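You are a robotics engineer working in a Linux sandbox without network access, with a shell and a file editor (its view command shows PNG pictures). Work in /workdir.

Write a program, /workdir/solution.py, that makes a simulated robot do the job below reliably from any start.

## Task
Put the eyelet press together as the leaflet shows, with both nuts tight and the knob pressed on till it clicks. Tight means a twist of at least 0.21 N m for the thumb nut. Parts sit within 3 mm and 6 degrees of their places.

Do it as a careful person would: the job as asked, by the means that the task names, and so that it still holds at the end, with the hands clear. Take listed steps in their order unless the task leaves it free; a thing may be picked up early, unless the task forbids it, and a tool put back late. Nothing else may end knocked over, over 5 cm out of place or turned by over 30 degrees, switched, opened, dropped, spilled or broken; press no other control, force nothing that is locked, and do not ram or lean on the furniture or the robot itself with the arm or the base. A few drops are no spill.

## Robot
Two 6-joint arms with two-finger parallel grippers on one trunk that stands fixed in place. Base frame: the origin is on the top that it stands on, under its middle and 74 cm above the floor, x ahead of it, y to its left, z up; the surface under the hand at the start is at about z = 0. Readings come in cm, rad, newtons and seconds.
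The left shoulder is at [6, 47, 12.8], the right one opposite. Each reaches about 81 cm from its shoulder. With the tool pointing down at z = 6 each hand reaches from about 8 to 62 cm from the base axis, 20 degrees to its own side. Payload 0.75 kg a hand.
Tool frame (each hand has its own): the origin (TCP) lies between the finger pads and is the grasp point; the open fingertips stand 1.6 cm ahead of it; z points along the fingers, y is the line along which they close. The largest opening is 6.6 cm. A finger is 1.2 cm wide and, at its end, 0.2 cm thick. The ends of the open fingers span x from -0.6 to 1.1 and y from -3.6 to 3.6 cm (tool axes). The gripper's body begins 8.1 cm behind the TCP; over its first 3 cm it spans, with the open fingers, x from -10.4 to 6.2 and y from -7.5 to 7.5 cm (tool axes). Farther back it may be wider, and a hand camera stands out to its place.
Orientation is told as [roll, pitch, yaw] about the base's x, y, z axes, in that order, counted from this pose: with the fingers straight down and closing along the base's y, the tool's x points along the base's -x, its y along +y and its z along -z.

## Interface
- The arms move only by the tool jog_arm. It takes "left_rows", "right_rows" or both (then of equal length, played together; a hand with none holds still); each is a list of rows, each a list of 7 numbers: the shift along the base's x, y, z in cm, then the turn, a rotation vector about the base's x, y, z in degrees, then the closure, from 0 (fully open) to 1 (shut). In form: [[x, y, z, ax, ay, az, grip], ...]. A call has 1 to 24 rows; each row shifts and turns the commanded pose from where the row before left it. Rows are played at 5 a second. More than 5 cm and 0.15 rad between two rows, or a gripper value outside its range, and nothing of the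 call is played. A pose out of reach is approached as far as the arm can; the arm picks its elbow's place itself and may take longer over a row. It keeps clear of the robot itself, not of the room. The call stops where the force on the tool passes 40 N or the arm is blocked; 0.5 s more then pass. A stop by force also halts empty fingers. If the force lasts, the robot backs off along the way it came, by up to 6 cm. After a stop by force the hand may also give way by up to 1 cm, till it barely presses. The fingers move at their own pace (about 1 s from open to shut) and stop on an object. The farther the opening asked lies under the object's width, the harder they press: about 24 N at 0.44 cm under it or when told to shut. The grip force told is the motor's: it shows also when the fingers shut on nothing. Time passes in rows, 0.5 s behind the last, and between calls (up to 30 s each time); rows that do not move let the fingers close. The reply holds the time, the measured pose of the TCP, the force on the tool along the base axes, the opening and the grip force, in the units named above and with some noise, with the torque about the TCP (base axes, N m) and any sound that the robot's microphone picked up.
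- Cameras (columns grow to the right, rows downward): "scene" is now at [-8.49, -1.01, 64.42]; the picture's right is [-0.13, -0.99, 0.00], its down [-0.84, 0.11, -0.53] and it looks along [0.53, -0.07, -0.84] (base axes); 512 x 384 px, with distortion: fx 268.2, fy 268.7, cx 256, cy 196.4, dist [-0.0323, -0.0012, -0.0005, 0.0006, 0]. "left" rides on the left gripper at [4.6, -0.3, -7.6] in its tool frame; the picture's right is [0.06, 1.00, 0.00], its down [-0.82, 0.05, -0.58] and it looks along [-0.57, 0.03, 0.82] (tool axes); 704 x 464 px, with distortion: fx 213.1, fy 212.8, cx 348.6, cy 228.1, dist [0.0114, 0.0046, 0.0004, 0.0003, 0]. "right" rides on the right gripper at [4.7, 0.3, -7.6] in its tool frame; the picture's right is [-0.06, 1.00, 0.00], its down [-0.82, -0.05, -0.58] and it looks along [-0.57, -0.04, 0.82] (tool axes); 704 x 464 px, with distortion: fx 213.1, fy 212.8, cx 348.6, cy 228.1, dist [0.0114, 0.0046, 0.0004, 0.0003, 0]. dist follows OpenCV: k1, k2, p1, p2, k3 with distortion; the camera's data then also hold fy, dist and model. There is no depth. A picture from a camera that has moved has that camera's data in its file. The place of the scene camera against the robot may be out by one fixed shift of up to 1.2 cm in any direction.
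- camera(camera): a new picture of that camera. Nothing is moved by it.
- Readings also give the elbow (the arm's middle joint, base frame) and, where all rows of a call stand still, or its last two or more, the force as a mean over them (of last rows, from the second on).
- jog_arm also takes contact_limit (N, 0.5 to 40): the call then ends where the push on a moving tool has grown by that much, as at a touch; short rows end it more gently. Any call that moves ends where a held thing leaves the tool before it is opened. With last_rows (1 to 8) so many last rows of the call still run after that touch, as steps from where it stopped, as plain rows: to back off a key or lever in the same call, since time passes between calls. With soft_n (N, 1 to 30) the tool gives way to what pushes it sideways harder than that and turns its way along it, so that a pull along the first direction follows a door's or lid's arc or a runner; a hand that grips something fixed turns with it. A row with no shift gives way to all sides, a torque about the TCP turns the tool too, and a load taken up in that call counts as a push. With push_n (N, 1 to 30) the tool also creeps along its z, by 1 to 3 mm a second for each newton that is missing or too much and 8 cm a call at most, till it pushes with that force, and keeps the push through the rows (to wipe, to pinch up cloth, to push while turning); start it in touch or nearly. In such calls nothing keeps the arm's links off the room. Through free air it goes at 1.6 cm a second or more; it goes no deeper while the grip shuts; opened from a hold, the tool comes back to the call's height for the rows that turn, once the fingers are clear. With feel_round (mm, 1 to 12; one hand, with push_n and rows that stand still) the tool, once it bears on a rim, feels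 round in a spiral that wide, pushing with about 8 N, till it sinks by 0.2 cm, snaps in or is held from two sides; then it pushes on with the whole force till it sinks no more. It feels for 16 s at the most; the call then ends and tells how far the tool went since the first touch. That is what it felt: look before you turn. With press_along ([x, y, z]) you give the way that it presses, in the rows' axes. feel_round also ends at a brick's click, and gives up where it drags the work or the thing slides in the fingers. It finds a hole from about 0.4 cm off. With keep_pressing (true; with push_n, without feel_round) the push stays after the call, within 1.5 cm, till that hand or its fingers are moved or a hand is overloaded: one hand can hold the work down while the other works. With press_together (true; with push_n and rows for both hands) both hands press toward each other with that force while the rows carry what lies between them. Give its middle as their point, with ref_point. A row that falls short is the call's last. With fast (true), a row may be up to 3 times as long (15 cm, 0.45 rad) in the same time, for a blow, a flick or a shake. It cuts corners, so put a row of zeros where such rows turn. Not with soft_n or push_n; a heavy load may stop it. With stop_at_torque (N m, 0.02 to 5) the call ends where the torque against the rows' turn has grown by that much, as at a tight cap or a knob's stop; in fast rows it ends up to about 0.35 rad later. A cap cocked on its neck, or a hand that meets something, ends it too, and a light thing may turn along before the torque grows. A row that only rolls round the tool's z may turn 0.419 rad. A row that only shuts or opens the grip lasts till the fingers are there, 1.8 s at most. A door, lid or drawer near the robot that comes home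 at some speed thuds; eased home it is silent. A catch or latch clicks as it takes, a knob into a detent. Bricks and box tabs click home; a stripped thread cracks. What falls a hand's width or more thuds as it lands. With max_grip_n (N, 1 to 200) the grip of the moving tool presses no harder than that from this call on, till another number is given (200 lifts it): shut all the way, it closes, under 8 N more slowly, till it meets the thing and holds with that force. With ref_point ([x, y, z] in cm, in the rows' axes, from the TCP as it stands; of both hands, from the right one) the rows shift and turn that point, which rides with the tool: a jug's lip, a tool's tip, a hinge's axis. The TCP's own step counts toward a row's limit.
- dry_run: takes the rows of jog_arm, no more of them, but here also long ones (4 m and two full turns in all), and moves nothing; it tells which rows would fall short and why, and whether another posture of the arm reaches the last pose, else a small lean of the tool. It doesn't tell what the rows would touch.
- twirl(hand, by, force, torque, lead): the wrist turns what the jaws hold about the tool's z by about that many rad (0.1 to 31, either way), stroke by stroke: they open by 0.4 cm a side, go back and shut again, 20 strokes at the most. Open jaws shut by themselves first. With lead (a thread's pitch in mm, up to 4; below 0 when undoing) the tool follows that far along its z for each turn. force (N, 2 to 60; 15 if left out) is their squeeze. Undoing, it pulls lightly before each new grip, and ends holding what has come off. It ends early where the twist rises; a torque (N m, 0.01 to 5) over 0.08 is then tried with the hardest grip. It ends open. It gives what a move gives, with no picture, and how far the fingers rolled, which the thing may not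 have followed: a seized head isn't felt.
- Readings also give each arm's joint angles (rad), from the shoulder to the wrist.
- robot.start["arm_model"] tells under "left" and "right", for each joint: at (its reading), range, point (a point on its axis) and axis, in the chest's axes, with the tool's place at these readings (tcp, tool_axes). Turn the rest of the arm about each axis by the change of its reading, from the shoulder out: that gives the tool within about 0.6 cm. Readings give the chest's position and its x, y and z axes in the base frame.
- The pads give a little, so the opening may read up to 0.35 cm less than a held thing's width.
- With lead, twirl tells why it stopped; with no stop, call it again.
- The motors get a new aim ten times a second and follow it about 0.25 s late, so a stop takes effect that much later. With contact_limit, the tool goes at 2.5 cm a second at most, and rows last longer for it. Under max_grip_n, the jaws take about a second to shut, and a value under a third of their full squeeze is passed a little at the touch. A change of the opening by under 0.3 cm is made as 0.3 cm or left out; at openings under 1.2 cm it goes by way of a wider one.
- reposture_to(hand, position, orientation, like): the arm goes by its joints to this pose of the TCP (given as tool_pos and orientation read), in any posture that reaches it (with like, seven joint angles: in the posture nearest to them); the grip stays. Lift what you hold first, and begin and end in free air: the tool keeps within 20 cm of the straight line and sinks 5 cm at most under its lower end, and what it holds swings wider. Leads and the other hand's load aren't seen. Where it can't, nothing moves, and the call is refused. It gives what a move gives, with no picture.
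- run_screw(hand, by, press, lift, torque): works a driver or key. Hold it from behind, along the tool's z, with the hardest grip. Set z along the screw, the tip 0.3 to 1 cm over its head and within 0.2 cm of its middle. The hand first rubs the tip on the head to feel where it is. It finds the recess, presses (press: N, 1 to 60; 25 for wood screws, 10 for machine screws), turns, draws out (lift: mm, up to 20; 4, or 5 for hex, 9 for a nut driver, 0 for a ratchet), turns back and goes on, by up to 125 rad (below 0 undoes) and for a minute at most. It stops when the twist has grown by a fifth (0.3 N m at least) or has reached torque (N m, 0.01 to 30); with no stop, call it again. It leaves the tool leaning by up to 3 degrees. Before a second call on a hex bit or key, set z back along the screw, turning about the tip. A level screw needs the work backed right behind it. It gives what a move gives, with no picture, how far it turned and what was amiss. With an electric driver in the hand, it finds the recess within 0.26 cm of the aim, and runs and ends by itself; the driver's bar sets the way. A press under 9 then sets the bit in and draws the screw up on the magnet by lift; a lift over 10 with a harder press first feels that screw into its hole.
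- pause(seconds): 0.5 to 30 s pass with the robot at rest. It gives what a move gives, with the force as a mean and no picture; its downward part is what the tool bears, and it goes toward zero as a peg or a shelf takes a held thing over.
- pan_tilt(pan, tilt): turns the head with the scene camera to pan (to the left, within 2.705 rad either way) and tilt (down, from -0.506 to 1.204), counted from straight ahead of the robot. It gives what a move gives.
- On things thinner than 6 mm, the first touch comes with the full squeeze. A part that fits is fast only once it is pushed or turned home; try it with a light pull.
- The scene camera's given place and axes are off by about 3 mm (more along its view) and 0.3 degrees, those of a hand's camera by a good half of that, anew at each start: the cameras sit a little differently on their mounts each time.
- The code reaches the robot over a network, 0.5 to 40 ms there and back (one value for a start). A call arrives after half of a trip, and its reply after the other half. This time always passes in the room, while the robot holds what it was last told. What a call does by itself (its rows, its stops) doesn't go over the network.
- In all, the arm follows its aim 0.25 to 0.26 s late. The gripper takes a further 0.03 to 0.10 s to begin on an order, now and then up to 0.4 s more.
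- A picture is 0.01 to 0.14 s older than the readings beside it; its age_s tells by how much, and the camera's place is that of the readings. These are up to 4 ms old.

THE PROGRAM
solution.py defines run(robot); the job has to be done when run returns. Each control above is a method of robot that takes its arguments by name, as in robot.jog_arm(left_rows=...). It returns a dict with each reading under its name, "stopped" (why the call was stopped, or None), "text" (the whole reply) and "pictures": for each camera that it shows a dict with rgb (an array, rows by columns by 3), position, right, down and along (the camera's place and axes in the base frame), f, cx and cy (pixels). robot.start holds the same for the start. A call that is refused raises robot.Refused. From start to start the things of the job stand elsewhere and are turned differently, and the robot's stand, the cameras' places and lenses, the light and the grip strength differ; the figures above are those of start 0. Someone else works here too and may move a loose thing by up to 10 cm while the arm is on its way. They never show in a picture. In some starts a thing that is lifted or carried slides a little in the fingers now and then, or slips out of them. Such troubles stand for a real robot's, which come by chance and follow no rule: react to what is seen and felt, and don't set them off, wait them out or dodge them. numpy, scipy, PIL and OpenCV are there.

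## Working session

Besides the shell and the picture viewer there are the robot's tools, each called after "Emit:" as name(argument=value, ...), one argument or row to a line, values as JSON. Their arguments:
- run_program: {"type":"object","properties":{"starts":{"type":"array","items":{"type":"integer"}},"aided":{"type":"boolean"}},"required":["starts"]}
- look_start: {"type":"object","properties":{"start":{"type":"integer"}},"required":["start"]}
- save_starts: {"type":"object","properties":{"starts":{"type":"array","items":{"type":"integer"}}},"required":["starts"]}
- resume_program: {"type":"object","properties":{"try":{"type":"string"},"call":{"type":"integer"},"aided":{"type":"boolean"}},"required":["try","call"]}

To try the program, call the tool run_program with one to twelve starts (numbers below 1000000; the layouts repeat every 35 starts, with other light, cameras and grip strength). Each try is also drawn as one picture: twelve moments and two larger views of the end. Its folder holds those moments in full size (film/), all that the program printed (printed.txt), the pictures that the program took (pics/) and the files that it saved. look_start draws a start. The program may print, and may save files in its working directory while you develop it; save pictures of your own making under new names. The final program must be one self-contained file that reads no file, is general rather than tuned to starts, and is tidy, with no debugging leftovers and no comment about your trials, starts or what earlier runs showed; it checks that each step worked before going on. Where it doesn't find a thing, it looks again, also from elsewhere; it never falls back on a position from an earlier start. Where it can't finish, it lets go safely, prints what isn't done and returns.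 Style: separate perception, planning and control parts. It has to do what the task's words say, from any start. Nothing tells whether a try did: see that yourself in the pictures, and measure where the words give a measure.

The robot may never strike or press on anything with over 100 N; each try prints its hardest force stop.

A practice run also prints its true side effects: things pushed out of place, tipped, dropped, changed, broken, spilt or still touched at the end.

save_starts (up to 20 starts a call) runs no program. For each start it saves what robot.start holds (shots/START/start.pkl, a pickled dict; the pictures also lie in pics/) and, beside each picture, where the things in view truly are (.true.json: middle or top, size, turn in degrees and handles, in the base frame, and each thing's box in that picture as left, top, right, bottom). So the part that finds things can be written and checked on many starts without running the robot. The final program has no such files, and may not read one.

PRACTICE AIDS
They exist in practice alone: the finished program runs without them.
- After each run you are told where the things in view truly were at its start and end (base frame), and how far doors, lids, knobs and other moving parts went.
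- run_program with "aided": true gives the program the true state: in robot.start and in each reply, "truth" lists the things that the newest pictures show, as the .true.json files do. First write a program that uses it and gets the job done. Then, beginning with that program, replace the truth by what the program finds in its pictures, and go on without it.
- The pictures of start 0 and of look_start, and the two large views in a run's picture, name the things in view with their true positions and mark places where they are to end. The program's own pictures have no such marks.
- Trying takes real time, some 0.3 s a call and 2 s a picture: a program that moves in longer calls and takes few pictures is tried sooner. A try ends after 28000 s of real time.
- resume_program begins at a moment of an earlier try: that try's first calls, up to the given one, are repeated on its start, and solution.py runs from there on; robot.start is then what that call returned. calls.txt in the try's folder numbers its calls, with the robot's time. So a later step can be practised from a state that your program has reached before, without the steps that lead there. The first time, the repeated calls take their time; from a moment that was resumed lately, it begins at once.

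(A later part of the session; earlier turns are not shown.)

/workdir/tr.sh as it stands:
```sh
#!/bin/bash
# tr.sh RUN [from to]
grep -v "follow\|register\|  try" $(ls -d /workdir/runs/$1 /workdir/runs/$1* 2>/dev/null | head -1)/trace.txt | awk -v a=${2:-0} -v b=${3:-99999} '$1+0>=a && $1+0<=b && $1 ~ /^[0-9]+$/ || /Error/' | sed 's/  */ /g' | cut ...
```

Emit:
run_program(
  starts=[71,75,77,82,96,94,73,80,101,104,102,78],
)

```text
start 71: the program ran to its end; ended at 1024 s after 713 calls; force stops 0; side effects: none; picture: runs/035_start71/film.png
truly, at the start (base frame, cm): bottom die middle [32.0, 8.0, 5.2], turned -90.0 degrees; edge guide middle [16.2, 27.4, 1.5], turned 123.0 degrees; return spring middle [12.5, 10.1, 2.3], turned 159.0 degrees; return spring middle [29.2, 33.2, 1.1], turned 179.0 degrees; ram bar middle [38.0, 27.3, 1.7], turned 99.0 degrees; top die middle [45.1, 14.5, 3.2], turned 84.0 degrees; press head middle [40.5, -43.2, 4.0], turned 175.0 degrees; plunger middle [49.4, 14.6, 3.4], turned 22.0 degrees; cam lever middle [43.8, 5.8, 5.5], turned -107.0 degrees; pivot pin middle [33.6, -34.0, 3.1], turned -92.0 degrees; thumb nut middle [6.1, -20.0, 0.8], turned -120.0 degrees; thumb nut middle [25.1, -32.7, 1.7], turned 6.0 degrees; lever knob middle [13.3, -34.4, 1.8], turned 30.0 degrees; packing card middle [57.5, 69.8, 6.4], turned 0.0 degrees; packing card middle [57.5, 73.4, 6.4], turned 0.0 degrees; press bed middle [29.0, -8.0, 8.3], turned -90.0 degrees
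truly, at the end (base frame, cm): bottom die middle [28.8, -7.7, 3.4], turned -152.0 degrees; return spring middle [28.9, -1.5, 5.4], turned 131.0 degrees; return spring middle [28.9, -14.0, 5.4], turned 119.0 degrees; ram bar middle [28.9, -7.7, 8.5], turned 90.0 degrees; press head middle [28.9, -7.8, 15.2], turned -90.0 degrees; plunger middle [28.9, -7.8, 13.0], turned -152.0 degrees; cam lever middle [28.9, -7.7, 20.1], turned -90.0 degrees; pivot pin middle [28.2, -7.7, 17.0], turned -90.0 degrees; thumb nut middle [28.8, -1.5, 14.6], turned 145.0 degrees; thumb nut middle [28.8, -13.9, 14.6], turned 4.0 degrees; lever knob middle [28.9, -7.7, 25.3], turned -107.0 degrees; lining middle [12.9, -80.6, 1.5], its own corners [[9.1, -83.6, 0.1], [4.1, -76.9, 0.1], [9.2, -76.7, 2.8], [21.1, -88.1, 0.1]], 31% lying open
thumb nut twisted to 0.42 N m
thumb nut twisted to 0.36 N m
lever knob: the lever knob is not where it was
The eyelet press is put together.

start 75: the program ran to its end; ended at 1034 s after 686 calls; force stops 0; side effects: none; picture: runs/035_start75/film.png
truly, at the start (base frame, cm): bottom die middle [32.0, 18.0, 5.2], turned -90.0 degrees; edge guide middle [28.8, 35.7, 1.8], turned 176.0 degrees; return spring middle [17.6, 25.2, 3.2], turned 50.0 degrees; return spring middle [14.3, 36.8, 1.1], turned -92.0 degrees; ram bar middle [45.6, 27.3, 1.7], turned -113.0 degrees; top die middle [37.8, 38.4, 3.2], turned -83.0 degrees; press head middle [40.1, -29.4, 4.0], turned 176.0 degrees; plunger middle [36.2, 27.7, 3.4], turned -173.0 degrees; cam lever middle [34.2, -18.8, 5.5], turned 0.0 degrees; pivot pin middle [33.6, -24.0, 3.1], turned -92.0 degrees; thumb nut middle [10.0, -23.2, 0.8], turned 48.0 degrees; thumb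 nut middle [27.4, -12.1, 1.7], turned -140.0 degrees; lever knob middle [18.5, -31.6, 2.7], turned 107.0 degrees; press bed middle [29.0, 2.0, 8.3], turned -90.0 degrees; press kit board middle [34.0, 2.0, 2.5], turned -90.0 degrees; press leaflet middle [62.5, 2.0, 13.3], turned -90.0 degrees
truly, at the end (base frame, cm): bottom die middle [28.9, 2.0, 3.4], turned -108.0 degrees; edge guide middle [32.8, 2.0, 4.0], turned 90.0 degrees; return spring middle [29.0, 8.3, 5.4], turned -14.0 degrees; return spring middle [29.0, -4.2, 5.4], turned -136.0 degrees; ram bar middle [29.0, 2.0, 8.5], turned -90.0 degrees; press head middle [28.9, 2.1, 15.2], turned -90.0 degrees; plunger middle [28.9, 2.0, 13.0], turned -150.0 degrees; cam lever middle [28.9, 2.0, 20.1], turned 90.0 degrees; pivot pin middle [28.3, 2.0, 17.0], turned -91.0 degrees; thumb nut middle [29.0, -4.2, 14.6], turned 15.0 degrees; thumb nut middle [29.0, 8.2, 14.6], turned -90.0 degrees; lever knob middle [28.9, 2.0, 25.3], turned 19.0 degrees; lining middle [12.9, -70.6, 1.5], its own corners [[9.1, -73.6, 0.1], [4.1, -66.9, 0.1], [9.1, -66.7, 2.8], [21.1, -78.1, 0.1]], 31% lying open
return spring: no way to take the return spring to its place
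thumb nut twisted to 0.44 N m
thumb nut twisted to 0.48 N m
The eyelet press is put together.

start 77: the program ran to its end; ended at 938 s after 674 calls; force stops 0; side effects: none; picture: runs/035_start77/film.png
truly, at the start (base frame, cm): bottom die middle [32.0, 13.0, 5.2], turned -90.0 degrees; edge guide middle [22.9, 33.1, 1.8], turned 88.0 degrees; return spring middle [9.9, 21.0, 2.3], turned 98.0 degrees; return spring middle [5.2, 26.2, 2.3], turned 49.0 degrees; ram bar middle [42.4, 32.8, 1.7], turned 110.0 degrees; top die middle [37.6, 22.0, 3.2], turned -170.0 degrees; press head middle [45.0, -35.6, 4.0], turned -178.0 degrees; plunger middle [51.2, 23.6, 2.5], turned 37.0 degrees; cam lever middle [38.0, -13.2, 5.5], turned 129.0 degrees; pivot pin middle [33.6, -29.0, 3.1], turned -92.0 degrees; thumb nut middle [14.3, -21.0, 0.8], turned 173.0 degrees; thumb nut middle [16.0, -12.0, 1.3], turned -81.0 degrees; lever knob middle [4.0, -33.0, 1.8], turned -90.0 degrees; packing card middle [57.5, 74.8, 6.4], turned 0.0 degrees; packing card middle [57.5, 78.4, 6.4], turned 0.0 degrees; press bed middle [29.0, -3.0, 8.3], turned -90.0 degrees
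truly, at the end (base frame, cm): bottom die middle [29.0, -3.0, 3.4], turned -97.0 degrees; return spring middle [29.1, 3.3, 5.4], turned 65.0 degrees; return spring middle [29.0, -9.2, 5.4], turned -29.0 degrees; ram bar middle [29.1, -2.9, 8.5], turned 90.0 degrees; top die middle [29.1, -3.0, 8.2], turned 177.0 degrees; press head middle [29.1, -2.9, 15.2], turned -90.0 degrees; plunger middle [29.1, -2.9, 13.0], turned 158.0 degrees; cam lever middle [29.1, -2.9, 20.1], turned 90.0 degrees; pivot pin middle [28.4, -2.9, 17.0], turned -90.0 degrees; thumb nut middle [29.0, -9.2, 14.6], turned 130.0 degrees; thumb nut middle [29.0, 3.2, 14.6], turned -5.0 degrees; lever knob middle [29.1, -2.8, 25.3], turned 88.0 degrees; lining middle [12.9, -75.6, 1.5], its own corners [[9.1, -78.6, 0.1], [4.1, -71.9, 0.1], [9.1, -71.7, 2.8], [21.1, -83.1, 0.1]], 31% lying open
thumb nut twisted to 0.55 N m
thumb nut twisted to 0.51 N m
The eyelet press is put together.

start 82: the program ran to its end; ended at 960 s after 685 calls; force stops 0; side effects: none; picture: runs/035_start82/film.png
truly, at the start (base frame, cm): bottom die middle [32.0, 18.0, 5.2], turned -90.0 degrees; edge guide middle [25.8, 33.8, 1.8], turned -176.0 degrees; return spring middle [27.4, 29.1, 3.2], turned -156.0 degrees; return spring middle [19.9, 28.4, 3.2], turned -170.0 degrees; ram bar middle [35.6, 40.2, 1.7], turned -14.0 degrees; top die middle [46.9, 34.9, 3.2], turned 100.0 degrees; press head middle [48.0, -28.5, 4.0], turned 53.0 degrees; plunger middle [35.7, 24.6, 3.4], turned 85.0 degrees; cam lever middle [45.3, -10.7, 5.5], turned 93.0 degrees; pivot pin middle [33.6, -24.0, 3.1], turned -92.0 degrees; thumb nut middle [28.3, -15.8, 1.7], turned -88.0 degrees;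 thumb nut middle [16.5, -4.4, 1.0], turned -95.0 degrees; lever knob middle [8.2, -28.3, 1.8], turned 88.0 degrees; press bed middle [29.0, 2.0, 8.3], turned -90.0 degrees; press kit board middle [34.0, 2.0, 2.5], turned -90.0 degrees; press leaflet middle [62.7, 2.0, 13.3], turned -91.0 degrees
truly, at the end (base frame, cm): bottom die middle [29.0, 2.1, 3.4], turned -105.0 degrees; edge guide middle [32.8, 2.1, 4.0], turned 90.0 degrees; return spring middle [29.0, 8.3, 5.4], turned 147.0 degrees; return spring middle [29.0, -4.1, 5.4], turned 107.0 degrees; ram bar middle [29.0, 2.0, 8.5], turned -90.0 degrees; top die middle [29.1, 2.0, 8.2], turned 55.0 degrees; press head middle [29.0, 2.1, 15.2], turned 90.0 degrees; plunger middle [29.0, 2.1, 13.0], turned 101.0 degrees; cam lever middle [29.0, 2.2, 20.1], turned 90.0 degrees; pivot pin middle [28.4, 2.2, 17.0], turned -90.0 degrees; thumb nut middle [29.0, -4.1, 14.6], turned -93.0 degrees; thumb nut middle [29.0, 8.3, 14.6], turned 119.0 degrees; lever knob middle [29.0, 2.2, 25.3], turned -153.0 degrees; lining middle [12.9, -70.6, 1.5], its own corners [[9.1, -73.6, 0.1], [4.1, -66.9, 0.1], [9.1, -66.7, 2.8], [21.1, -78.1, 0.1]], 31% lying open
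thumb nut twisted to 0.41 N m
thumb nut twisted to 0.46 N m
The eyelet press is put together.

start 96: the program ran to its end; ended at 992 s after 734 calls; force stops 0; side effects: none; picture: runs/035_start96/film.png
truly, at the start (base frame, cm): bottom die middle [22.0, 18.0, 5.2], turned -90.0 degrees; edge guide middle [5.6, 23.9, 1.4], turned 122.0 degrees; return spring middle [13.8, 35.5, 3.2], turned -81.0 degrees; return spring middle [11.7, 28.8, 3.2], turned -113.0 degrees; ram bar middle [25.7, 35.4, 1.7], turned 174.0 degrees; top die middle [37.4, 25.6, 3.2], turned -169.0 degrees; press head middle [26.1, -35.4, 4.0], turned -90.0 degrees; plunger middle [29.3, 25.6, 3.4], turned 89.0 degrees; cam lever middle [25.0, -18.2, 5.5], turned 26.0 degrees; pivot pin middle [23.6, -24.0, 3.1], turned -92.0 degrees; thumb nut middle [7.8, -6.3, 1.7], turned 80.0 degrees; thumb nut middle [8.3, -16.4, 1.7], turned 89.0 degrees; lever knob middle [-1.5, -27.5, 1.5], turned -94.0 degrees; press leaflet middle [52.5, 2.0, 13.3], turned -90.0 degrees; press kit board middle [24.0, 2.0, 2.5], turned -90.0 degrees; press bed middle [19.0, 2.0, 8.3], turned -90.0 degrees
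truly, at the end (base frame, cm): bottom die middle [19.0, 2.1, 3.4], turned -85.0 degrees; return spring middle [19.1, -4.1, 5.4], turned 134.0 degrees; return spring middle [19.0, 8.3, 5.4], turned -22.0 degrees; ram bar middle [19.1, 2.0, 8.5], turned 90.0 degrees; top die middle [19.1, 2.0, 8.2], turned 144.0 degrees; press head middle [19.1, 2.1, 15.2], turned -90.0 degrees; cam lever middle [19.0, 2.1, 20.1], turned 90.0 degrees; pivot pin middle [18.4, 2.2, 17.0], turned -90.0 degrees; thumb nut middle [19.0, 8.2, 14.6], turned 70.0 degrees; thumb nut middle [19.0, -4.2, 14.6], turned 0.0 degrees; lever knob middle [19.0, 2.1, 25.3], turned -29.0 degrees; lining middle [2.9, -70.6, 1.5], its own corners [[-0.9, -73.6, 0.1], [-5.9, -66.9, 0.1], [-0.9, -66.7, 2.8], [11.1, -78.1, 0.1]], 31% lying open; roll of pouch cloth middle [45.4, -70.0, 4.2], turned -180.0 degrees; packing card middle [47.5, 79.8, 6.4], turned 0.0 degrees
thumb nut twisted to 0.50 N m
thumb nut twisted to 0.43 N m
The eyelet press is put together.

start 94: the program ran to its end; ended at 1053 s after 750 calls; force stops 0; side effects: none; picture: runs/035_start94/film.png
truly, at the start (base frame, cm): bottom die middle [32.0, 18.0, 5.2], turned -90.0 degrees; edge guide middle [21.3, 20.9, 1.8], turned -151.0 degrees; return spring middle [15.0, 36.4, 1.1], turned -76.0 degrees; return spring middle [17.8, 30.3, 3.2], turned 51.0 degrees; ram bar middle [40.0, 28.5, 1.7], turned 101.0 degrees; top die middle [29.6, 30.3, 3.8], turned -164.0 degrees; press head middle [38.3, -32.2, 4.0], turned 24.0 degrees; plunger middle [33.4, 40.6, 2.5], turned 104.0 degrees; cam lever middle [44.5, -6.9, 5.5], turned -163.0 degrees; pivot pin middle [33.6, -24.0, 3.1], turned -92.0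 degrees; thumb nut middle [18.6, -16.1, 1.7], turned -40.0 degrees; thumb nut middle [19.9, -3.7, 1.7], turned 146.0 degrees; lever knob middle [17.7, -28.2, 2.7], turned 89.0 degrees; press bed middle [29.0, 2.0, 8.3], turned -90.0 degrees; press kit board middle [34.0, 2.0, 2.5], turned -90.0 degrees; press leaflet middle [62.5, 4.2, 13.3], turned -89.0 degrees
truly, at the end (base frame, cm): bottom die middle [29.1, 2.0, 3.4], turned -101.0 degrees; edge guide middle [32.9, 2.1, 4.0], turned 90.0 degrees; return spring middle [29.1, -4.1, 5.4], turned 180.0 degrees; return spring middle [29.0, 8.2, 5.4], turned 150.0 degrees; ram bar middle [29.1, 2.1, 8.5], turned 90.0 degrees; top die middle [29.0, 2.1, 8.2], turned 135.0 degrees; press head middle [29.1, 2.1, 15.2], turned 90.0 degrees; plunger middle [29.1, 2.1, 13.0], turned -54.0 degrees; cam lever middle [29.2, 2.1, 20.1], turned -90.0 degrees; pivot pin middle [28.5, 2.1, 17.0], turned -90.0 degrees; thumb nut middle [29.0, -4.2, 14.6], turned -75.0 degrees; thumb nut middle [29.1, 8.2, 14.6], turned -166.0 degrees; lever knob middle [29.2, 2.1, 25.3], turned 2.0 degrees; lining middle [12.9, -70.6, 1.5], its own corners [[9.1, -73.6, 0.1], [4.1, -66.9, 0.1], [9.2, -66.7, 2.8], [21.1, -78.1, 0.1]], 31% lying open
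thumb nut twisted to 0.48 N m
thumb nut twisted to 0.39 N m
plunger: no clear way for the left arm
The eyelet press is put together.

start 73: the program ran to its end; ended at 1093 s after 763 calls; force stops 0; side effects: none; picture: runs/035_start73/film.png
truly, at the start (base frame, cm): bottom die middle [32.0, 13.0, 5.2], turned -90.0 degrees; edge guide middle [17.8, 32.9, 1.8], turned 112.0 degrees; return spring middle [20.7, 19.0, 3.2], turned -36.0 degrees; return spring middle [19.1, 12.7, 3.2], turned -104.0 degrees; ram bar middle [47.8, 28.3, 1.7], turned -13.0 degrees; top die middle [34.4, 19.7, 3.8], turned -101.0 degrees; press head middle [47.5, -33.4, 4.0], turned 9.0 degrees; plunger middle [43.8, 20.1, 3.4], turned -99.0 degrees; cam lever middle [37.1, 0.8, 5.5], turned -89.0 degrees; pivot pin middle [33.6, -29.0, 3.1], turned -92.0 degrees; thumb nut middle [18.0, -10.1, 1.7], turned -168.0 degrees; thumb nut middle [18.3, -4.8, 1.7], turned 111.0 degrees; lever knob middle [18.8, -50.7, 1.5], turned 5.0 degrees; packing card middle [57.5, 74.8, 6.4], turned 0.0 degrees; packing card middle [57.5, 78.4, 6.4], turned 0.0 degrees
truly, at the end (base frame, cm): bottom die middle [29.0, -3.1, 3.4], turned -88.0 degrees; edge guide middle [32.8, -3.1, 4.0], turned 90.0 degrees; return spring middle [29.0, -9.2, 5.4], turned -30.0 degrees; return spring middle [29.1, 3.1, 5.4], turned -129.0 degrees; ram bar middle [29.0, -3.1, 8.5], turned -90.0 degrees; press head middle [28.9, -3.1, 15.2], turned 90.0 degrees; cam lever middle [28.9, -3.0, 20.1], turned -90.0 degrees; pivot pin middle [28.3, -3.0, 17.0], turned -90.0 degrees; thumb nut middle [29.0, -9.2, 14.6], turned 130.0 degrees; thumb nut middle [29.0, 3.2, 14.6], turned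 95.0 degrees; lever knob middle [28.9, -3.0, 25.3], turned -83.0 degrees; lining middle [12.9, -75.6, 1.5], its own corners [[9.1, -78.6, 0.1], [4.1, -71.9, 0.1], [9.2, -71.7, 2.8], [21.1, -83.1, 0.1]], 31% lying open
return spring: the return spring stuck 0.3 cm short
thumb nut twisted to 0.55 N m
thumb nut twisted to 0.61 N m
The eyelet press is put together.

start 80: the program ran to its end; ended at 1162 s after 828 calls; force stops 0; side effects: none; picture: runs/035_start80/film.png
truly, at the start (base frame, cm): bottom die middle [27.0, 18.0, 5.2], turned -90.0 degrees; edge guide middle [13.4, 33.8, 1.8], turned 36.0 degrees; return spring middle [24.0, 24.1, 3.2], turned 93.0 degrees; return spring middle [14.2, 24.0, 3.2], turned -113.0 degrees; ram bar middle [38.3, 31.2, 1.7], turned 78.0 degrees; top die middle [32.5, 30.4, 3.2], turned -169.0 degrees; press head middle [39.0, -23.0, 4.0], turned -90.0 degrees; plunger middle [49.1, 28.1, 0.9], turned -73.0 degrees; cam lever middle [33.7, 2.3, 5.5], turned 59.0 degrees; pivot pin middle [28.6, -24.0, 3.1], turned -92.0 degrees; thumb nut middle [20.7, -15.9, 1.7], turned -73.0 degrees; thumb nut middle [15.6, -12.7, 1.7], turned 140.0 degrees; lever knob middle [3.2, -33.9, 1.5], turned 92.0 degrees; press bed middle [24.0, 2.0, 8.3], turned -90.0 degrees; press kit board middle [29.0, 2.0, 2.5], turned -90.0 degrees; press leaflet middle [58.0, 2.5, 13.3], turned -89.0 degrees
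truly, at the end (base frame, cm): bottom die middle [24.0, 2.0, 3.4], turned -92.0 degrees; edge guide middle [27.8, 2.0, 4.0], turned -90.0 degrees; return spring middle [24.0, 8.3, 5.4], turned 30.0 degrees; return spring middle [24.0, -4.1, 5.4], turned 180.0 degrees; ram bar middle [24.0, 2.0, 8.5], turned 90.0 degrees; top die middle [24.0, 2.0, 8.2], turned 145.0 degrees; press head middle [24.0, 2.1, 15.2], turned -90.0 degrees; plunger middle [24.0, 2.1, 13.0], turned -84.0 degrees; cam lever middle [24.0, 2.0, 20.1], turned 90.0 degrees; pivot pin middle [23.3, 2.1, 17.0], turned -90.0 degrees; thumb nut middle [24.0, -4.2, 14.6], turned -75.0 degrees; thumb nut middle [24.0, 8.2, 14.6], turned 115.0 degrees; lever knob middle [24.0, 2.0, 25.3], turned 177.0 degrees; lining middle [7.9, -70.6, 1.5], its own corners [[4.1, -73.6, 0.1], [-0.9, -66.9, 0.1], [4.1, -66.7, 2.8], [16.1, -78.1, 0.1]], 31% lying open; roll of pouch cloth middle [50.4, -70.0, 4.2], turned -180.0 degrees
thumb nut twisted to 0.07 N m
thumb nut twisted to 0.45 N m
thumb nut twisted to 0.47 N m
The eyelet press is put together.

start 101: the program ran to its end; ended at 1602 s after 1012 calls; force stops 0; side effects: none; picture: runs/035_start101/film.png
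truly, at the start (base frame, cm): bottom die middle [22.0, 18.0, 5.2], turned -90.0 degrees; edge guide middle [2.4, 19.6, 0.9], turned -12.0 degrees; return spring middle [14.2, 31.7, 3.2], turned -56.0 degrees; return spring middle [-0.3, 32.5, 2.3], turned 72.0 degrees; ram bar middle [35.6, 33.5, 1.7], turned -164.0 degrees; top die middle [32.5, 25.2, 3.2], turned -156.0 degrees; press head middle [27.1, -34.9, 4.0], turned -85.0 degrees; plunger middle [24.1, 39.3, 3.4], turned 12.0 degrees; cam lever middle [35.1, -9.1, 5.5], turned 22.0 degrees; pivot pin middle [23.6, -24.0, 3.1], turned -92.0 degrees; thumb nut middle [5.9, -4.3, 1.3], turned -84.0 degrees; thumb nut middle [16.0, -19.5, 1.7], turned -161.0 degrees; lever knob middle [11.5, -25.5, 2.7], turned 160.0 degrees; press bed middle [19.0, 2.0, 8.3], turned -90.0 degrees; press kit board middle [24.0, 2.0, 2.5], turned -90.0 degrees; press leaflet middle [52.6, 3.7, 13.3], turned -92.0 degrees
truly, at the end (base frame, cm): bottom die middle [19.0, 2.1, 3.4], turned -89.0 degrees; return spring middle [19.1, 8.2, 5.4], turned 20.0 degrees; return spring middle [19.0, -4.2, 5.4], turned -2.0 degrees; ram bar middle [19.0, 2.0, 8.5], turned 90.0 degrees; press head middle [19.0, 2.1, 15.2], turned -90.0 degrees; plunger middle [19.0, 2.1, 13.0], turned 37.0 degrees; cam lever middle [19.0, 2.0, 20.1], turned 90.0 degrees; pivot pin middle [18.3, 2.1, 17.0], turned -90.0 degrees; thumb nut middle [19.0, 8.3, 14.6], turned -108.0 degrees; thumb nut middle [19.0, -4.1, 14.6], turned 117.0 degrees; lever knob middle [19.0, 2.0, 25.3], turned -111.0 degrees; lining middle [2.9, -70.6, 1.5], its own corners [[-0.9, -73.6, 0.1], [-5.9, -67.0, 0.1], [-0.8, -66.7, 2.8], [11.1, -78.1, 0.1]], 31% lying open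; roll of pouch cloth middle [45.4, -70.0, 4.2], turned -180.0 degrees; packing card middle [47.5, 79.8, 6.4], turned 0.0 degrees
return spring: the fingers did not get round the return spring
thumb nut: the fingers did not get round the thumb nut
thumb nut: something is in the way of the right hand
thumb nut: the fingers did not get round the thumb nut
thumb nut: the fingers did not get round the thumb nut
thumb nut: the fingers did not get round the thumb nut
thumb nut: the fingers did not get round the thumb nut
thumb nut twisted to 0.37 N m
thumb nut twisted to 0.38 N m
The eyelet press is put together.

start 104: the program ran to its end; ended at 1444 s after 1037 calls; force stops 0; side effects: none; picture: runs/035_start104/film.png
truly, at the start (base frame, cm): bottom die middle [32.0, 8.0, 5.2], turned -90.0 degrees; edge guide middle [15.9, 30.3, 0.7], turned 65.0 degrees; return spring middle [27.4, 12.4, 3.2], turned 105.0 degrees; return spring middle [18.4, 19.6, 3.2], turned -116.0 degrees; ram bar middle [49.6, 16.1, 1.7], turned -2.0 degrees; top die middle [37.6, 28.3, 3.2], turned -160.0 degrees; press head middle [41.5, -39.7, 4.0], turned 0.0 degrees; plunger middle [34.6, 18.4, 3.5], turned 28.0 degrees; cam lever middle [45.2, 2.5, 5.5], turned -81.0 degrees; pivot pin middle [33.6, -34.0, 3.1], turned -92.0 degrees; thumb nut middle [22.7, -20.9, 1.7], turned 66.0 degrees; thumb nut middle [17.9, -27.2, 1.7], turned 17.0 degrees; lever knob middle [21.3, -44.8, 2.7], turned 166.0 degrees; packing card middle [57.5, 69.8, 6.4], turned 0.0 degrees; packing card middle [57.5, 73.4, 6.4], turned 0.0 degrees; packing card middle [57.5, 77.0, 6.4], turned 0.0 degrees
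truly, at the end (base frame, cm): bottom die middle [29.0, -8.0, 3.4], turned -150.0 degrees; edge guide middle [32.8, -8.0, 4.0], turned -90.0 degrees; return spring middle [28.9, -14.2, 5.4], turned -13.0 degrees; return spring middle [28.9, -1.8, 5.4], turned -130.0 degrees; ram bar middle [29.0, -8.0, 8.5], turned -90.0 degrees; top die middle [29.0, -8.1, 8.2], turned -175.0 degrees; press head middle [29.0, -8.0, 15.2], turned 90.0 degrees; plunger middle [29.0, -8.0, 13.0], turned -146.0 degrees; cam lever middle [29.0, -8.0, 20.1], turned -90.0 degrees; pivot pin middle [28.3, -8.0, 17.0], turned -90.0 degrees; thumb nut middle [29.0, -1.8, 14.6], turned 8.0 degrees; thumb nut middle [29.0, -14.2, 14.6], turned 14.0 degrees; lever knob middle [29.0, -8.0, 25.3], turned -26.0 degrees; lining middle [12.9, -80.6, 1.5], its own corners [[9.1, -83.6, 0.1], [4.1, -76.9, 0.1], [9.2, -76.7, 2.8], [21.1, -88.1, 0.1]], 31% lying open
return spring: the return spring stuck 5.7 cm short
return spring: the return spring stuck 4.9 cm short
return spring: the return spring stuck 4.1 cm short
return spring: stopped in row 8 (left hand): the arm was blocked; the commanded pose is now the measured one
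return spring: no clear way for the left arm
return spring: the return spring stuck 2.8 cm short
thumb nut twisted to 0.55 N m
thumb nut twisted to 0.59 N m
The eyelet press is put together.

start 102: the program ran to its end; ended at 1081 s after 759 calls; force stops 0; side effects: none; picture: runs/035_start102/film.png
truly, at the start (base frame, cm): bottom die middle [32.0, 18.0, 5.2], turned -90.0 degrees; edge guide middle [22.9, 39.4, 1.8], turned 97.0 degrees; return spring middle [14.2, 36.5, 1.1], turned -88.0 degrees; return spring middle [27.0, 32.3, 3.2], turned -27.0 degrees; ram bar middle [46.1, 36.1, 1.7], turned -67.0 degrees; top die middle [36.5, 27.1, 3.2], turned -149.0 degrees; press head middle [38.8, -33.9, 4.0], turned 167.0 degrees; plunger middle [34.3, 34.0, 3.4], turned 8.0 degrees; cam lever middle [42.1, 5.7, 5.5], turned -98.0 degrees; pivot pin middle [33.6, -24.0, 3.1], turned -92.0 degrees; thumb nut middle [17.8, -19.7, 1.7], turned -125.0 degrees; thumb nut middle [16.6, -11.8, 1.2], turned -54.0 degrees; lever knob middle [18.6, -28.1, 2.7], turned -54.0 degrees; press bed middle [29.0, 2.0, 8.3], turned -90.0 degrees; press kit board middle [34.0, 2.0, 2.5], turned -90.0 degrees; press leaflet middle [62.5, 2.0, 13.3], turned -90.0 degrees
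truly, at the end (base frame, cm): bottom die middle [29.1, 2.0, 3.4], turned -105.0 degrees; edge guide middle [32.8, 1.9, 4.0], turned 90.0 degrees; return spring middle [29.1, -4.2, 5.4], turned -165.0 degrees; return spring middle [29.1, 8.1, 5.4], turned 7.0 degrees; ram bar middle [29.1, 1.9, 8.5], turned -90.0 degrees; press head middle [29.0, 2.0, 15.2], turned -90.0 degrees; plunger middle [29.0, 2.0, 13.0], turned 124.0 degrees; cam lever middle [29.1, 1.9, 20.1], turned -90.0 degrees; pivot pin middle [28.3, 2.0, 17.0], turned -90.0 degrees; thumb nut middle [29.0, -4.3, 14.6], turned -169.0 degrees; thumb nut middle [29.0, 8.1, 14.6], turned -178.0 degrees; lever knob middle [29.1, 1.9, 25.3], turned 37.0 degrees; lining middle [12.9, -70.6, 1.5], its own corners [[9.1, -73.6, 0.1], [4.1, -66.9, 0.1], [9.2, -66.7, 2.8], [21.1, -78.1, 0.1]], 31% lying open
thumb nut twisted to 0.48 N m
thumb nut twisted to 0.51 N m
plunger: stopped in row 4 (left hand): the held thing left the tool; the commanded pose is now the measured one
The eyelet press is put together.

start 78: the program ran to its end; ended at 961 s after 677 calls; force stops 0; side effects: none; picture: runs/035_start78/film.png
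truly, at the start (base frame, cm): bottom die middle [32.0, 18.0, 5.2], turned -90.0 degrees; edge guide middle [8.9, 18.3, 0.9], turned -84.0 degrees; return spring middle [17.9, 36.0, 3.2], turned 33.0 degrees; return spring middle [27.6, 37.2, 3.2], turned 34.0 degrees; ram bar middle [42.5, 27.0, 1.7], turned -90.0 degrees; top die middle [32.0, 24.0, 3.8], turned -90.0 degrees; press head middle [46.9, -27.0, 4.0], turned 29.0 degrees; plunger middle [47.4, 31.0, 3.4], turned -2.0 degrees; cam lever middle [39.1, -13.3, 5.5], turned 37.0 degrees; pivot pin middle [33.6, -24.0, 3.1], turned -92.0 degrees; thumb nut middle [20.5, -16.7, 1.7], turned -4.0 degrees; thumb nut middle [14.5, -15.3, 0.8], turned -101.0 degrees; lever knob middle [10.1, -30.7, 1.8], turned 81.0 degrees; press bed middle [29.0, 2.0, 8.3], turned -90.0 degrees; press kit board middle [34.0, 2.0, 2.5], turned -90.0 degrees; press leaflet middle [62.5, 2.0, 13.3], turned -90.0 degrees
truly, at the end (base frame, cm): bottom die middle [29.0, 1.9, 3.4], turned -105.0 degrees; edge guide middle [32.9, 1.9, 4.0], turned -90.0 degrees; return spring middle [29.0, -4.3, 5.4], turned -123.0 degrees; return spring middle [29.1, 8.1, 5.4], turned 67.0 degrees; ram bar middle [29.1, 1.9, 8.5], turned -90.0 degrees; press head middle [29.1, 2.0, 15.2], turned 90.0 degrees; plunger middle [29.1, 2.1, 13.0], turned 12.0 degrees; cam lever middle [29.1, 2.0, 20.1], turned 90.0 degrees; pivot pin middle [28.4, 2.0, 17.0], turned -90.0 degrees; thumb nut middle [29.0, 8.2, 14.6], turned -20.0 degrees; thumb nut middle [29.0, -4.2, 14.6], turned -143.0 degrees; lever knob middle [29.1, 2.0, 25.3], turned -143.0 degrees; lining middle [12.9, -70.6, 1.5], its own corners [[9.1, -73.6, 0.1], [4.1, -66.9, 0.1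], [9.2, -66.7, 2.8], [21.1, -78.1, 0.1]], 31% lying open
thumb nut twisted to 0.45 N m
thumb nut twisted to 0.46 N m
The eyelet press is put together.
```

```bash
cd /workdir && cp -r src /tmp/src_035; W=200 ./tr.sh 035_start104 | awk '/STEP 2/,/STEP 4/' | grep -v "opening" | awk '/MISHAP/{for(i=1;i<=n;i++)if(i>n-5)print b[i]; n=0; print; next}{b[++n]=$0}'
```

```text
177 slide 10,-13,670 8,-11,602 7,-14,580 | -0.4 -0.1 0.3 F -0.8 2.0 6.6
178 slide 7,-11,558 | -0.3 -0.3 -0.1 F -0.8 2.6 9.4
180 refit return spring [ -0.8 1.3 2.8 mm -0.1 -0.2 0.0] 0.98 at [ -0.1 61.9 90.0 mm -0.4 -0.5 0.0] [179, 180]
181 slide -3,3,574 | -0.4 -0.4 0.0 F -2.8 3.1 7.7
182 slide -6,2,565 | -0.4 -0.3 -0.0 F -3.9 5.9 8.2
182 !! MISHAP the return spring stuck 5.7 cm short
230 slide -3,-26,662 2,-28,605 3,-26,579 | -0.9 -0.2 -0.1 F -1.8 2.0 7.5
231 slide 6,-25,551 | -1.0 -0.3 0.1 F -1.4 1.7 7.2
233 refit return spring [ 0.0 0.0 0.0 mm -0.1 0.1 -0.0] 0.94 at [ 0.5 59.0 84.8 mm -1.1 -0.3 0.0] [232, 233]
234 slide 5,-24,527 | -1.1 -0.3 0.1 F -0.4 2.6 5.9
235 slide 3,-24,489 | -1.2 -0.4 0.1 F 0.5 1.1 5.2
235 !! MISHAP the return spring stuck 4.9 cm short
286 slide -4,-6,625 -10,-5,556 -9,-5,509 -8,-4,479 | -0.3 0.1 -0.1 F -2.5 1.9 5.3
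287 slide -9,-0,441 | -0.3 0.1 -0.1 F -1.1 0.1 3.8
289 refit return spring [ 0.7 -0.1 1.5 mm -0.0 -0.2 0.0] 0.92 at [ -0.2 61.8 79.0 mm -0.3 -0.1 0.0] [288, 289]
290 slide -2,-3,434 | -0.4 -0.1 -0.0 F -2.6 1.6 5.3
291 slide -6,-4,415 | -0.3 -0.0 -0.0 F -2.9 1.7 5.2
291 !! MISHAP the return spring stuck 4.1 cm short
295 > jog_arm stops so far: 1 | stopped in row 8 (left hand): the arm was blocked; the commanded pose is now the measured one
295 !! MISHAP stopped in row 8 (left hand): the arm was blocked; the commanded pose is now the measured one
351 > jog_arm stops so far: 1
351 slide 12,-9,40 | -0.4 -0.4 0.1 F -0.3 0.4 4.8
352 > jog_arm stops so far: 1
354 refit return spring [ 5.4 -7.9 -1.5 mm -9.6 -6.4 -0.0] 0.98 at [ 6.6 53.4 115.2 mm -9.8 -6.8 0.0] [353, 354]
355 > jog_arm stops so far: 1
355 !! MISHAP no clear way for the left arm
465 refit return spring [ -0.1 0.1 0.2 mm -0.1 0.1 -0.0] 0.90 at [ 0.6 -63.9 56.0 mm -0.9 -0.3 -0.0] [464, 465]
466 > jog_arm stops so far: 1
466 slide 7,-18,313 | -0.7 -0.4 -0.0 F 0.9 -2.3 1.3
467 > jog_arm stops so far: 1
467 slide 5,-17,277 | -0.6 -0.3 0.0 F 0.2 -2.5 2.4
467 !! MISHAP the return spring stuck 2.8 cm short
```

```bash
cd /workdir && cat > mis.sh <<'E'
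#!/bin/bash
W=${W:-170} ./tr.sh $1 | grep -v "opening" | awk -v k=${2:-4} '/MISHAP/{for(i=1;i<=n;i++)if(i>n-k)print b[i]; n=0; print; next}{b[++n]=$0}'
E
chmod +x mis.sh; ./mis.sh 035_start101 5 | grep -v "aim"; for s in 75 94 73 71 102; do echo == $s; ./mis.sh 035_start$s 3; done
```

```text
143 refit return spring [-13.0 -2.0 -2.2 mm -3.4 16.2 1.6] 1.18 at [-195.2 309.9 -12.2 mm 4.9 3.0 0.0] [143]
145 refit return spring [ -1.6 -0.1 0.6 mm -0.9 0.3 0.1] 1.16 at [-196.8 309.8 -11.6 mm 4.0 3.3 0.0] [145]
150 > jog_arm left hand out of reach, approached as far as the arm can: row 1 (row 1: the arm would meet the robot's body; short by 0.3 cm and 0.0 rad)
150 slide 19,8,107 21,4,84 | -0.0 -0.1 0.4 F 0.7 -0.1 1.7
151 !! MISHAP the fingers did not get round the return spring
344 refit thumb nut [ -0.2 -0.1 -0.1 mm 0.0 -0.1 0.1] 0.96 at [-123.3 -62.2 4.6 mm 9.4 -89.6 0.0] [344]
346 refit thumb nut [ 0.3 -1.5 -0.2 mm 0.0 -0.1 -0.3] 0.88 at [-123.0 -63.7 4.4 mm 8.9 -89.8 0.0] [346]
349 > jog_arm right hand out of reach, approached as far as the arm can: row 2 (row 2: the arm would meet the robot's body; short by 0.7 cm and 0.0 rad)
349 slide 6,-10,236 | -0.1 0.2 -0.3 F 0.1 -0.7 1.9
350 !! MISHAP the fingers did not get round the thumb nut
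387 INVENTORY 15 views 5s nut:105 nut:88/90 plu:114 lev:99 pin:100/117 kno:112
387 plan R 0.0 | [ 5.9 -4.3 2.3] lean 15 az 95 q5 -8 | [ 31.2 -20. 3.2] lean 0 az 90 q5 47 Station 53.6s
390 refit thumb nut [ -0.2 -2.0 -0.1 mm 0.0 -0.1 0.7] 0.90 at [-123.3 -63.9 4.8 mm 9.3 -89.6 -0.0] [390]
392 refit thumb nut [ 0.1 -0.1 0.2 mm 0.0 -0.0 -0.4] 0.83 at [-123.3 -64.0 5.0 mm 8.7 -89.7 0.0] [392]
396 > jog_arm right hand out of reach, approached as far as the arm can: row 4 (row 4: the arm would meet the robot's body; short by 0.4 cm and 0.0 rad)
396 !! MISHAP something is in the way of the right hand
435 refit thumb nut [ -0.1 -0.3 -0.0 mm -0.0 0.1 0.8] 0.76 at [-123.1 -63.3 4.5 mm 10.7 -89.3 -0.0] [435]
437 refit thumb nut [ -0.1 0.2 0.0 mm -0.0 0.1 -0.3] 0.76 at [-123.2 -63.1 4.6 mm 10.2 -89.3 0.0] [437]
439 > jog_arm right hand out of reach, approached as far as the arm can: row 2 (row 2: the arm would meet the robot's body; short by 0.6 cm and 0.0 rad)
439 slide 6,-5,185 | -0.0 0.0 -0.1 F 0.4 0.6 0.8
440 !! MISHAP the fingers did not get round the thumb nut
479 refit thumb nut [ -0.0 -0.2 -0.2 mm 0.0 -0.1 -1.1] 0.95 at [-123.1 -63.2 4.4 mm 9.6 -89.6 -0.0] [479]
481 refit thumb nut [ -0.1 1.0 -0.0 mm -0.0 0.0 -0.3] 0.98 at [-123.3 -62.2 4.4 mm 9.0 -89.6 0.0] [481]
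484 > jog_arm left hand out of reach, approached as far as the arm can: row 1 (row 1: the arm would meet the robot's body; short by 0.6 cm and 0.017 rad)
484 slide -3,11,86 -1,6,73 | -0.2 0.1 -0.2 F 1.1 -1.6 0.1
485 !! MISHAP the fingers did not get round the thumb nut
524 refit thumb nut [ -0.2 -0.4 -0.0 mm -0.0 0.1 0.7] 0.73 at [-123.2 -63.2 4.5 mm 11.2 -89.2 0.0] [524]
526 refit thumb nut [ 0.1 0.0 -0.1 mm -0.0 0.1 -0.1] 0.74 at [-123.2 -63.2 4.4 mm 11.0 -89.1 -0.0] [526]
528 > jog_arm right hand out of reach, approached as far as the arm can: row 1 (row 1: the arm would meet the robot's body; short by 0.5 cm and 0.017 rad)
528 slide -10,-9,222 | -0.0 -0.0 0.0 F 0.2 -2.0 1.3
529 !! MISHAP the fingers did not get round the thumb nut
568 refit thumb nut [ 0.3 -1.2 0.0 mm 0.1 -0.9 0.2] 0.87 at [-123.0 -63.4 4.3 mm 9.3 -90.5 0.0] [568]
570 refit thumb nut [ 0.3 -0.0 -0.1 mm 0.1 -1.0 -0.9] 0.95 at [-122.7 -63.4 4.1 mm 8.0 -91.7 0.0] [570]
573 > jog_arm right hand out of reach, approached as far as the arm can: row 1 (row 1: the arm would meet the robot's body; short by 0.6 cm and 0.017 rad)
573 slide 6,11,234 | 0.1 -0.0 0.1 F -0.3 0.6 1.2
574 !! MISHAP the fingers did not get round the thumb nut
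== 75
132 plan L 0.5 | [16. 36.6 2. ] lean 42 az 162 q5 -31 | [28. -4.2 7.4] lean 50 az 0 q5 -104 Seat 4.6s
135 refit return spring [ 0.5 -0.5 -0.6 mm -0.0 -0.3 -1.8] 0.69 at [-168.5 349.3 1.7 mm 4.3 89.6 -0.0] [135]
137 refit return spring [ -5.2 0.3 -1.7 mm 0.1 2.8 2.0] 0.95 at [-127.7 349.1 -2.1 mm -1.1 -87.4 -0.0] [137]
137 !! MISHAP no way to take the return spring to its place
== 94
588 refit plunger [-12.8 5.3 -0.7 mm 5.1 15.7 0.1] 0.99 at [ 44.1 388.0 -8.6 mm 0.2 -0.1 0.0] [588]
590 aim 8,16,-6 4,-4,-16 | 0.1 0.2 -0.0 F 0.5 0.3 1.3
592 slide 14,-0,84 12,-0,-5 | 0.1 0.2 0.2 F 0.7 -0.5 1.8
595 !! MISHAP no clear way for the left arm
== 73
187 refit return spring [ -0.1 2.1 2.4 mm 8.6 1.5 0.0] 0.98 at [ -0.5 -59.2 64.7 mm 7.6 1.3 0.0] [186, 187]
193 slide -3,16,300 -0,8,238 1,3,177 1,3,106 2,1,52 3,2,35 | -0.1 0.0 0.2 F -1.6 1.9 7.5
194 slide 7,-9,33 | -0.6 -0.4 0.0 F -0.7 0.4 7.5
194 !! MISHAP the return spring stuck 0.3 cm short
== 71
643 STEP 12 lever knob real 1893
643 plan R 0.0 | [ 13.6 -34.1 3.2] lean 20 az -119 q5 -1 | [28.6 -8. 26.8] lean 20 az -0 q5 -114 Seat 0.8s
646 refit lever knob [ 17.0 10.4 0.3 mm -0.3 6.8 0.0] 0.12 at [-140.2 -254.1 -8.8 mm -0.3 6.8 0.0] [646]
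646 !! MISHAP the lever knob is not where it was
== 102
562 aim -1,9,-5 | 0.1 -0.1 0.2 F 0.4 -1.2 1.5
564 slide -2,10,99 -5,-3,4 | 0.1 0.2 -0.2 F 1.0 0.9 1.4
568 > jog_arm stopped in row 4 (left hand): the held thing left the tool; the commanded pose is now the measured one
568 !! MISHAP stopped in row 4 (left hand): the held thing left the tool; the commanded pose is now the measured one
```

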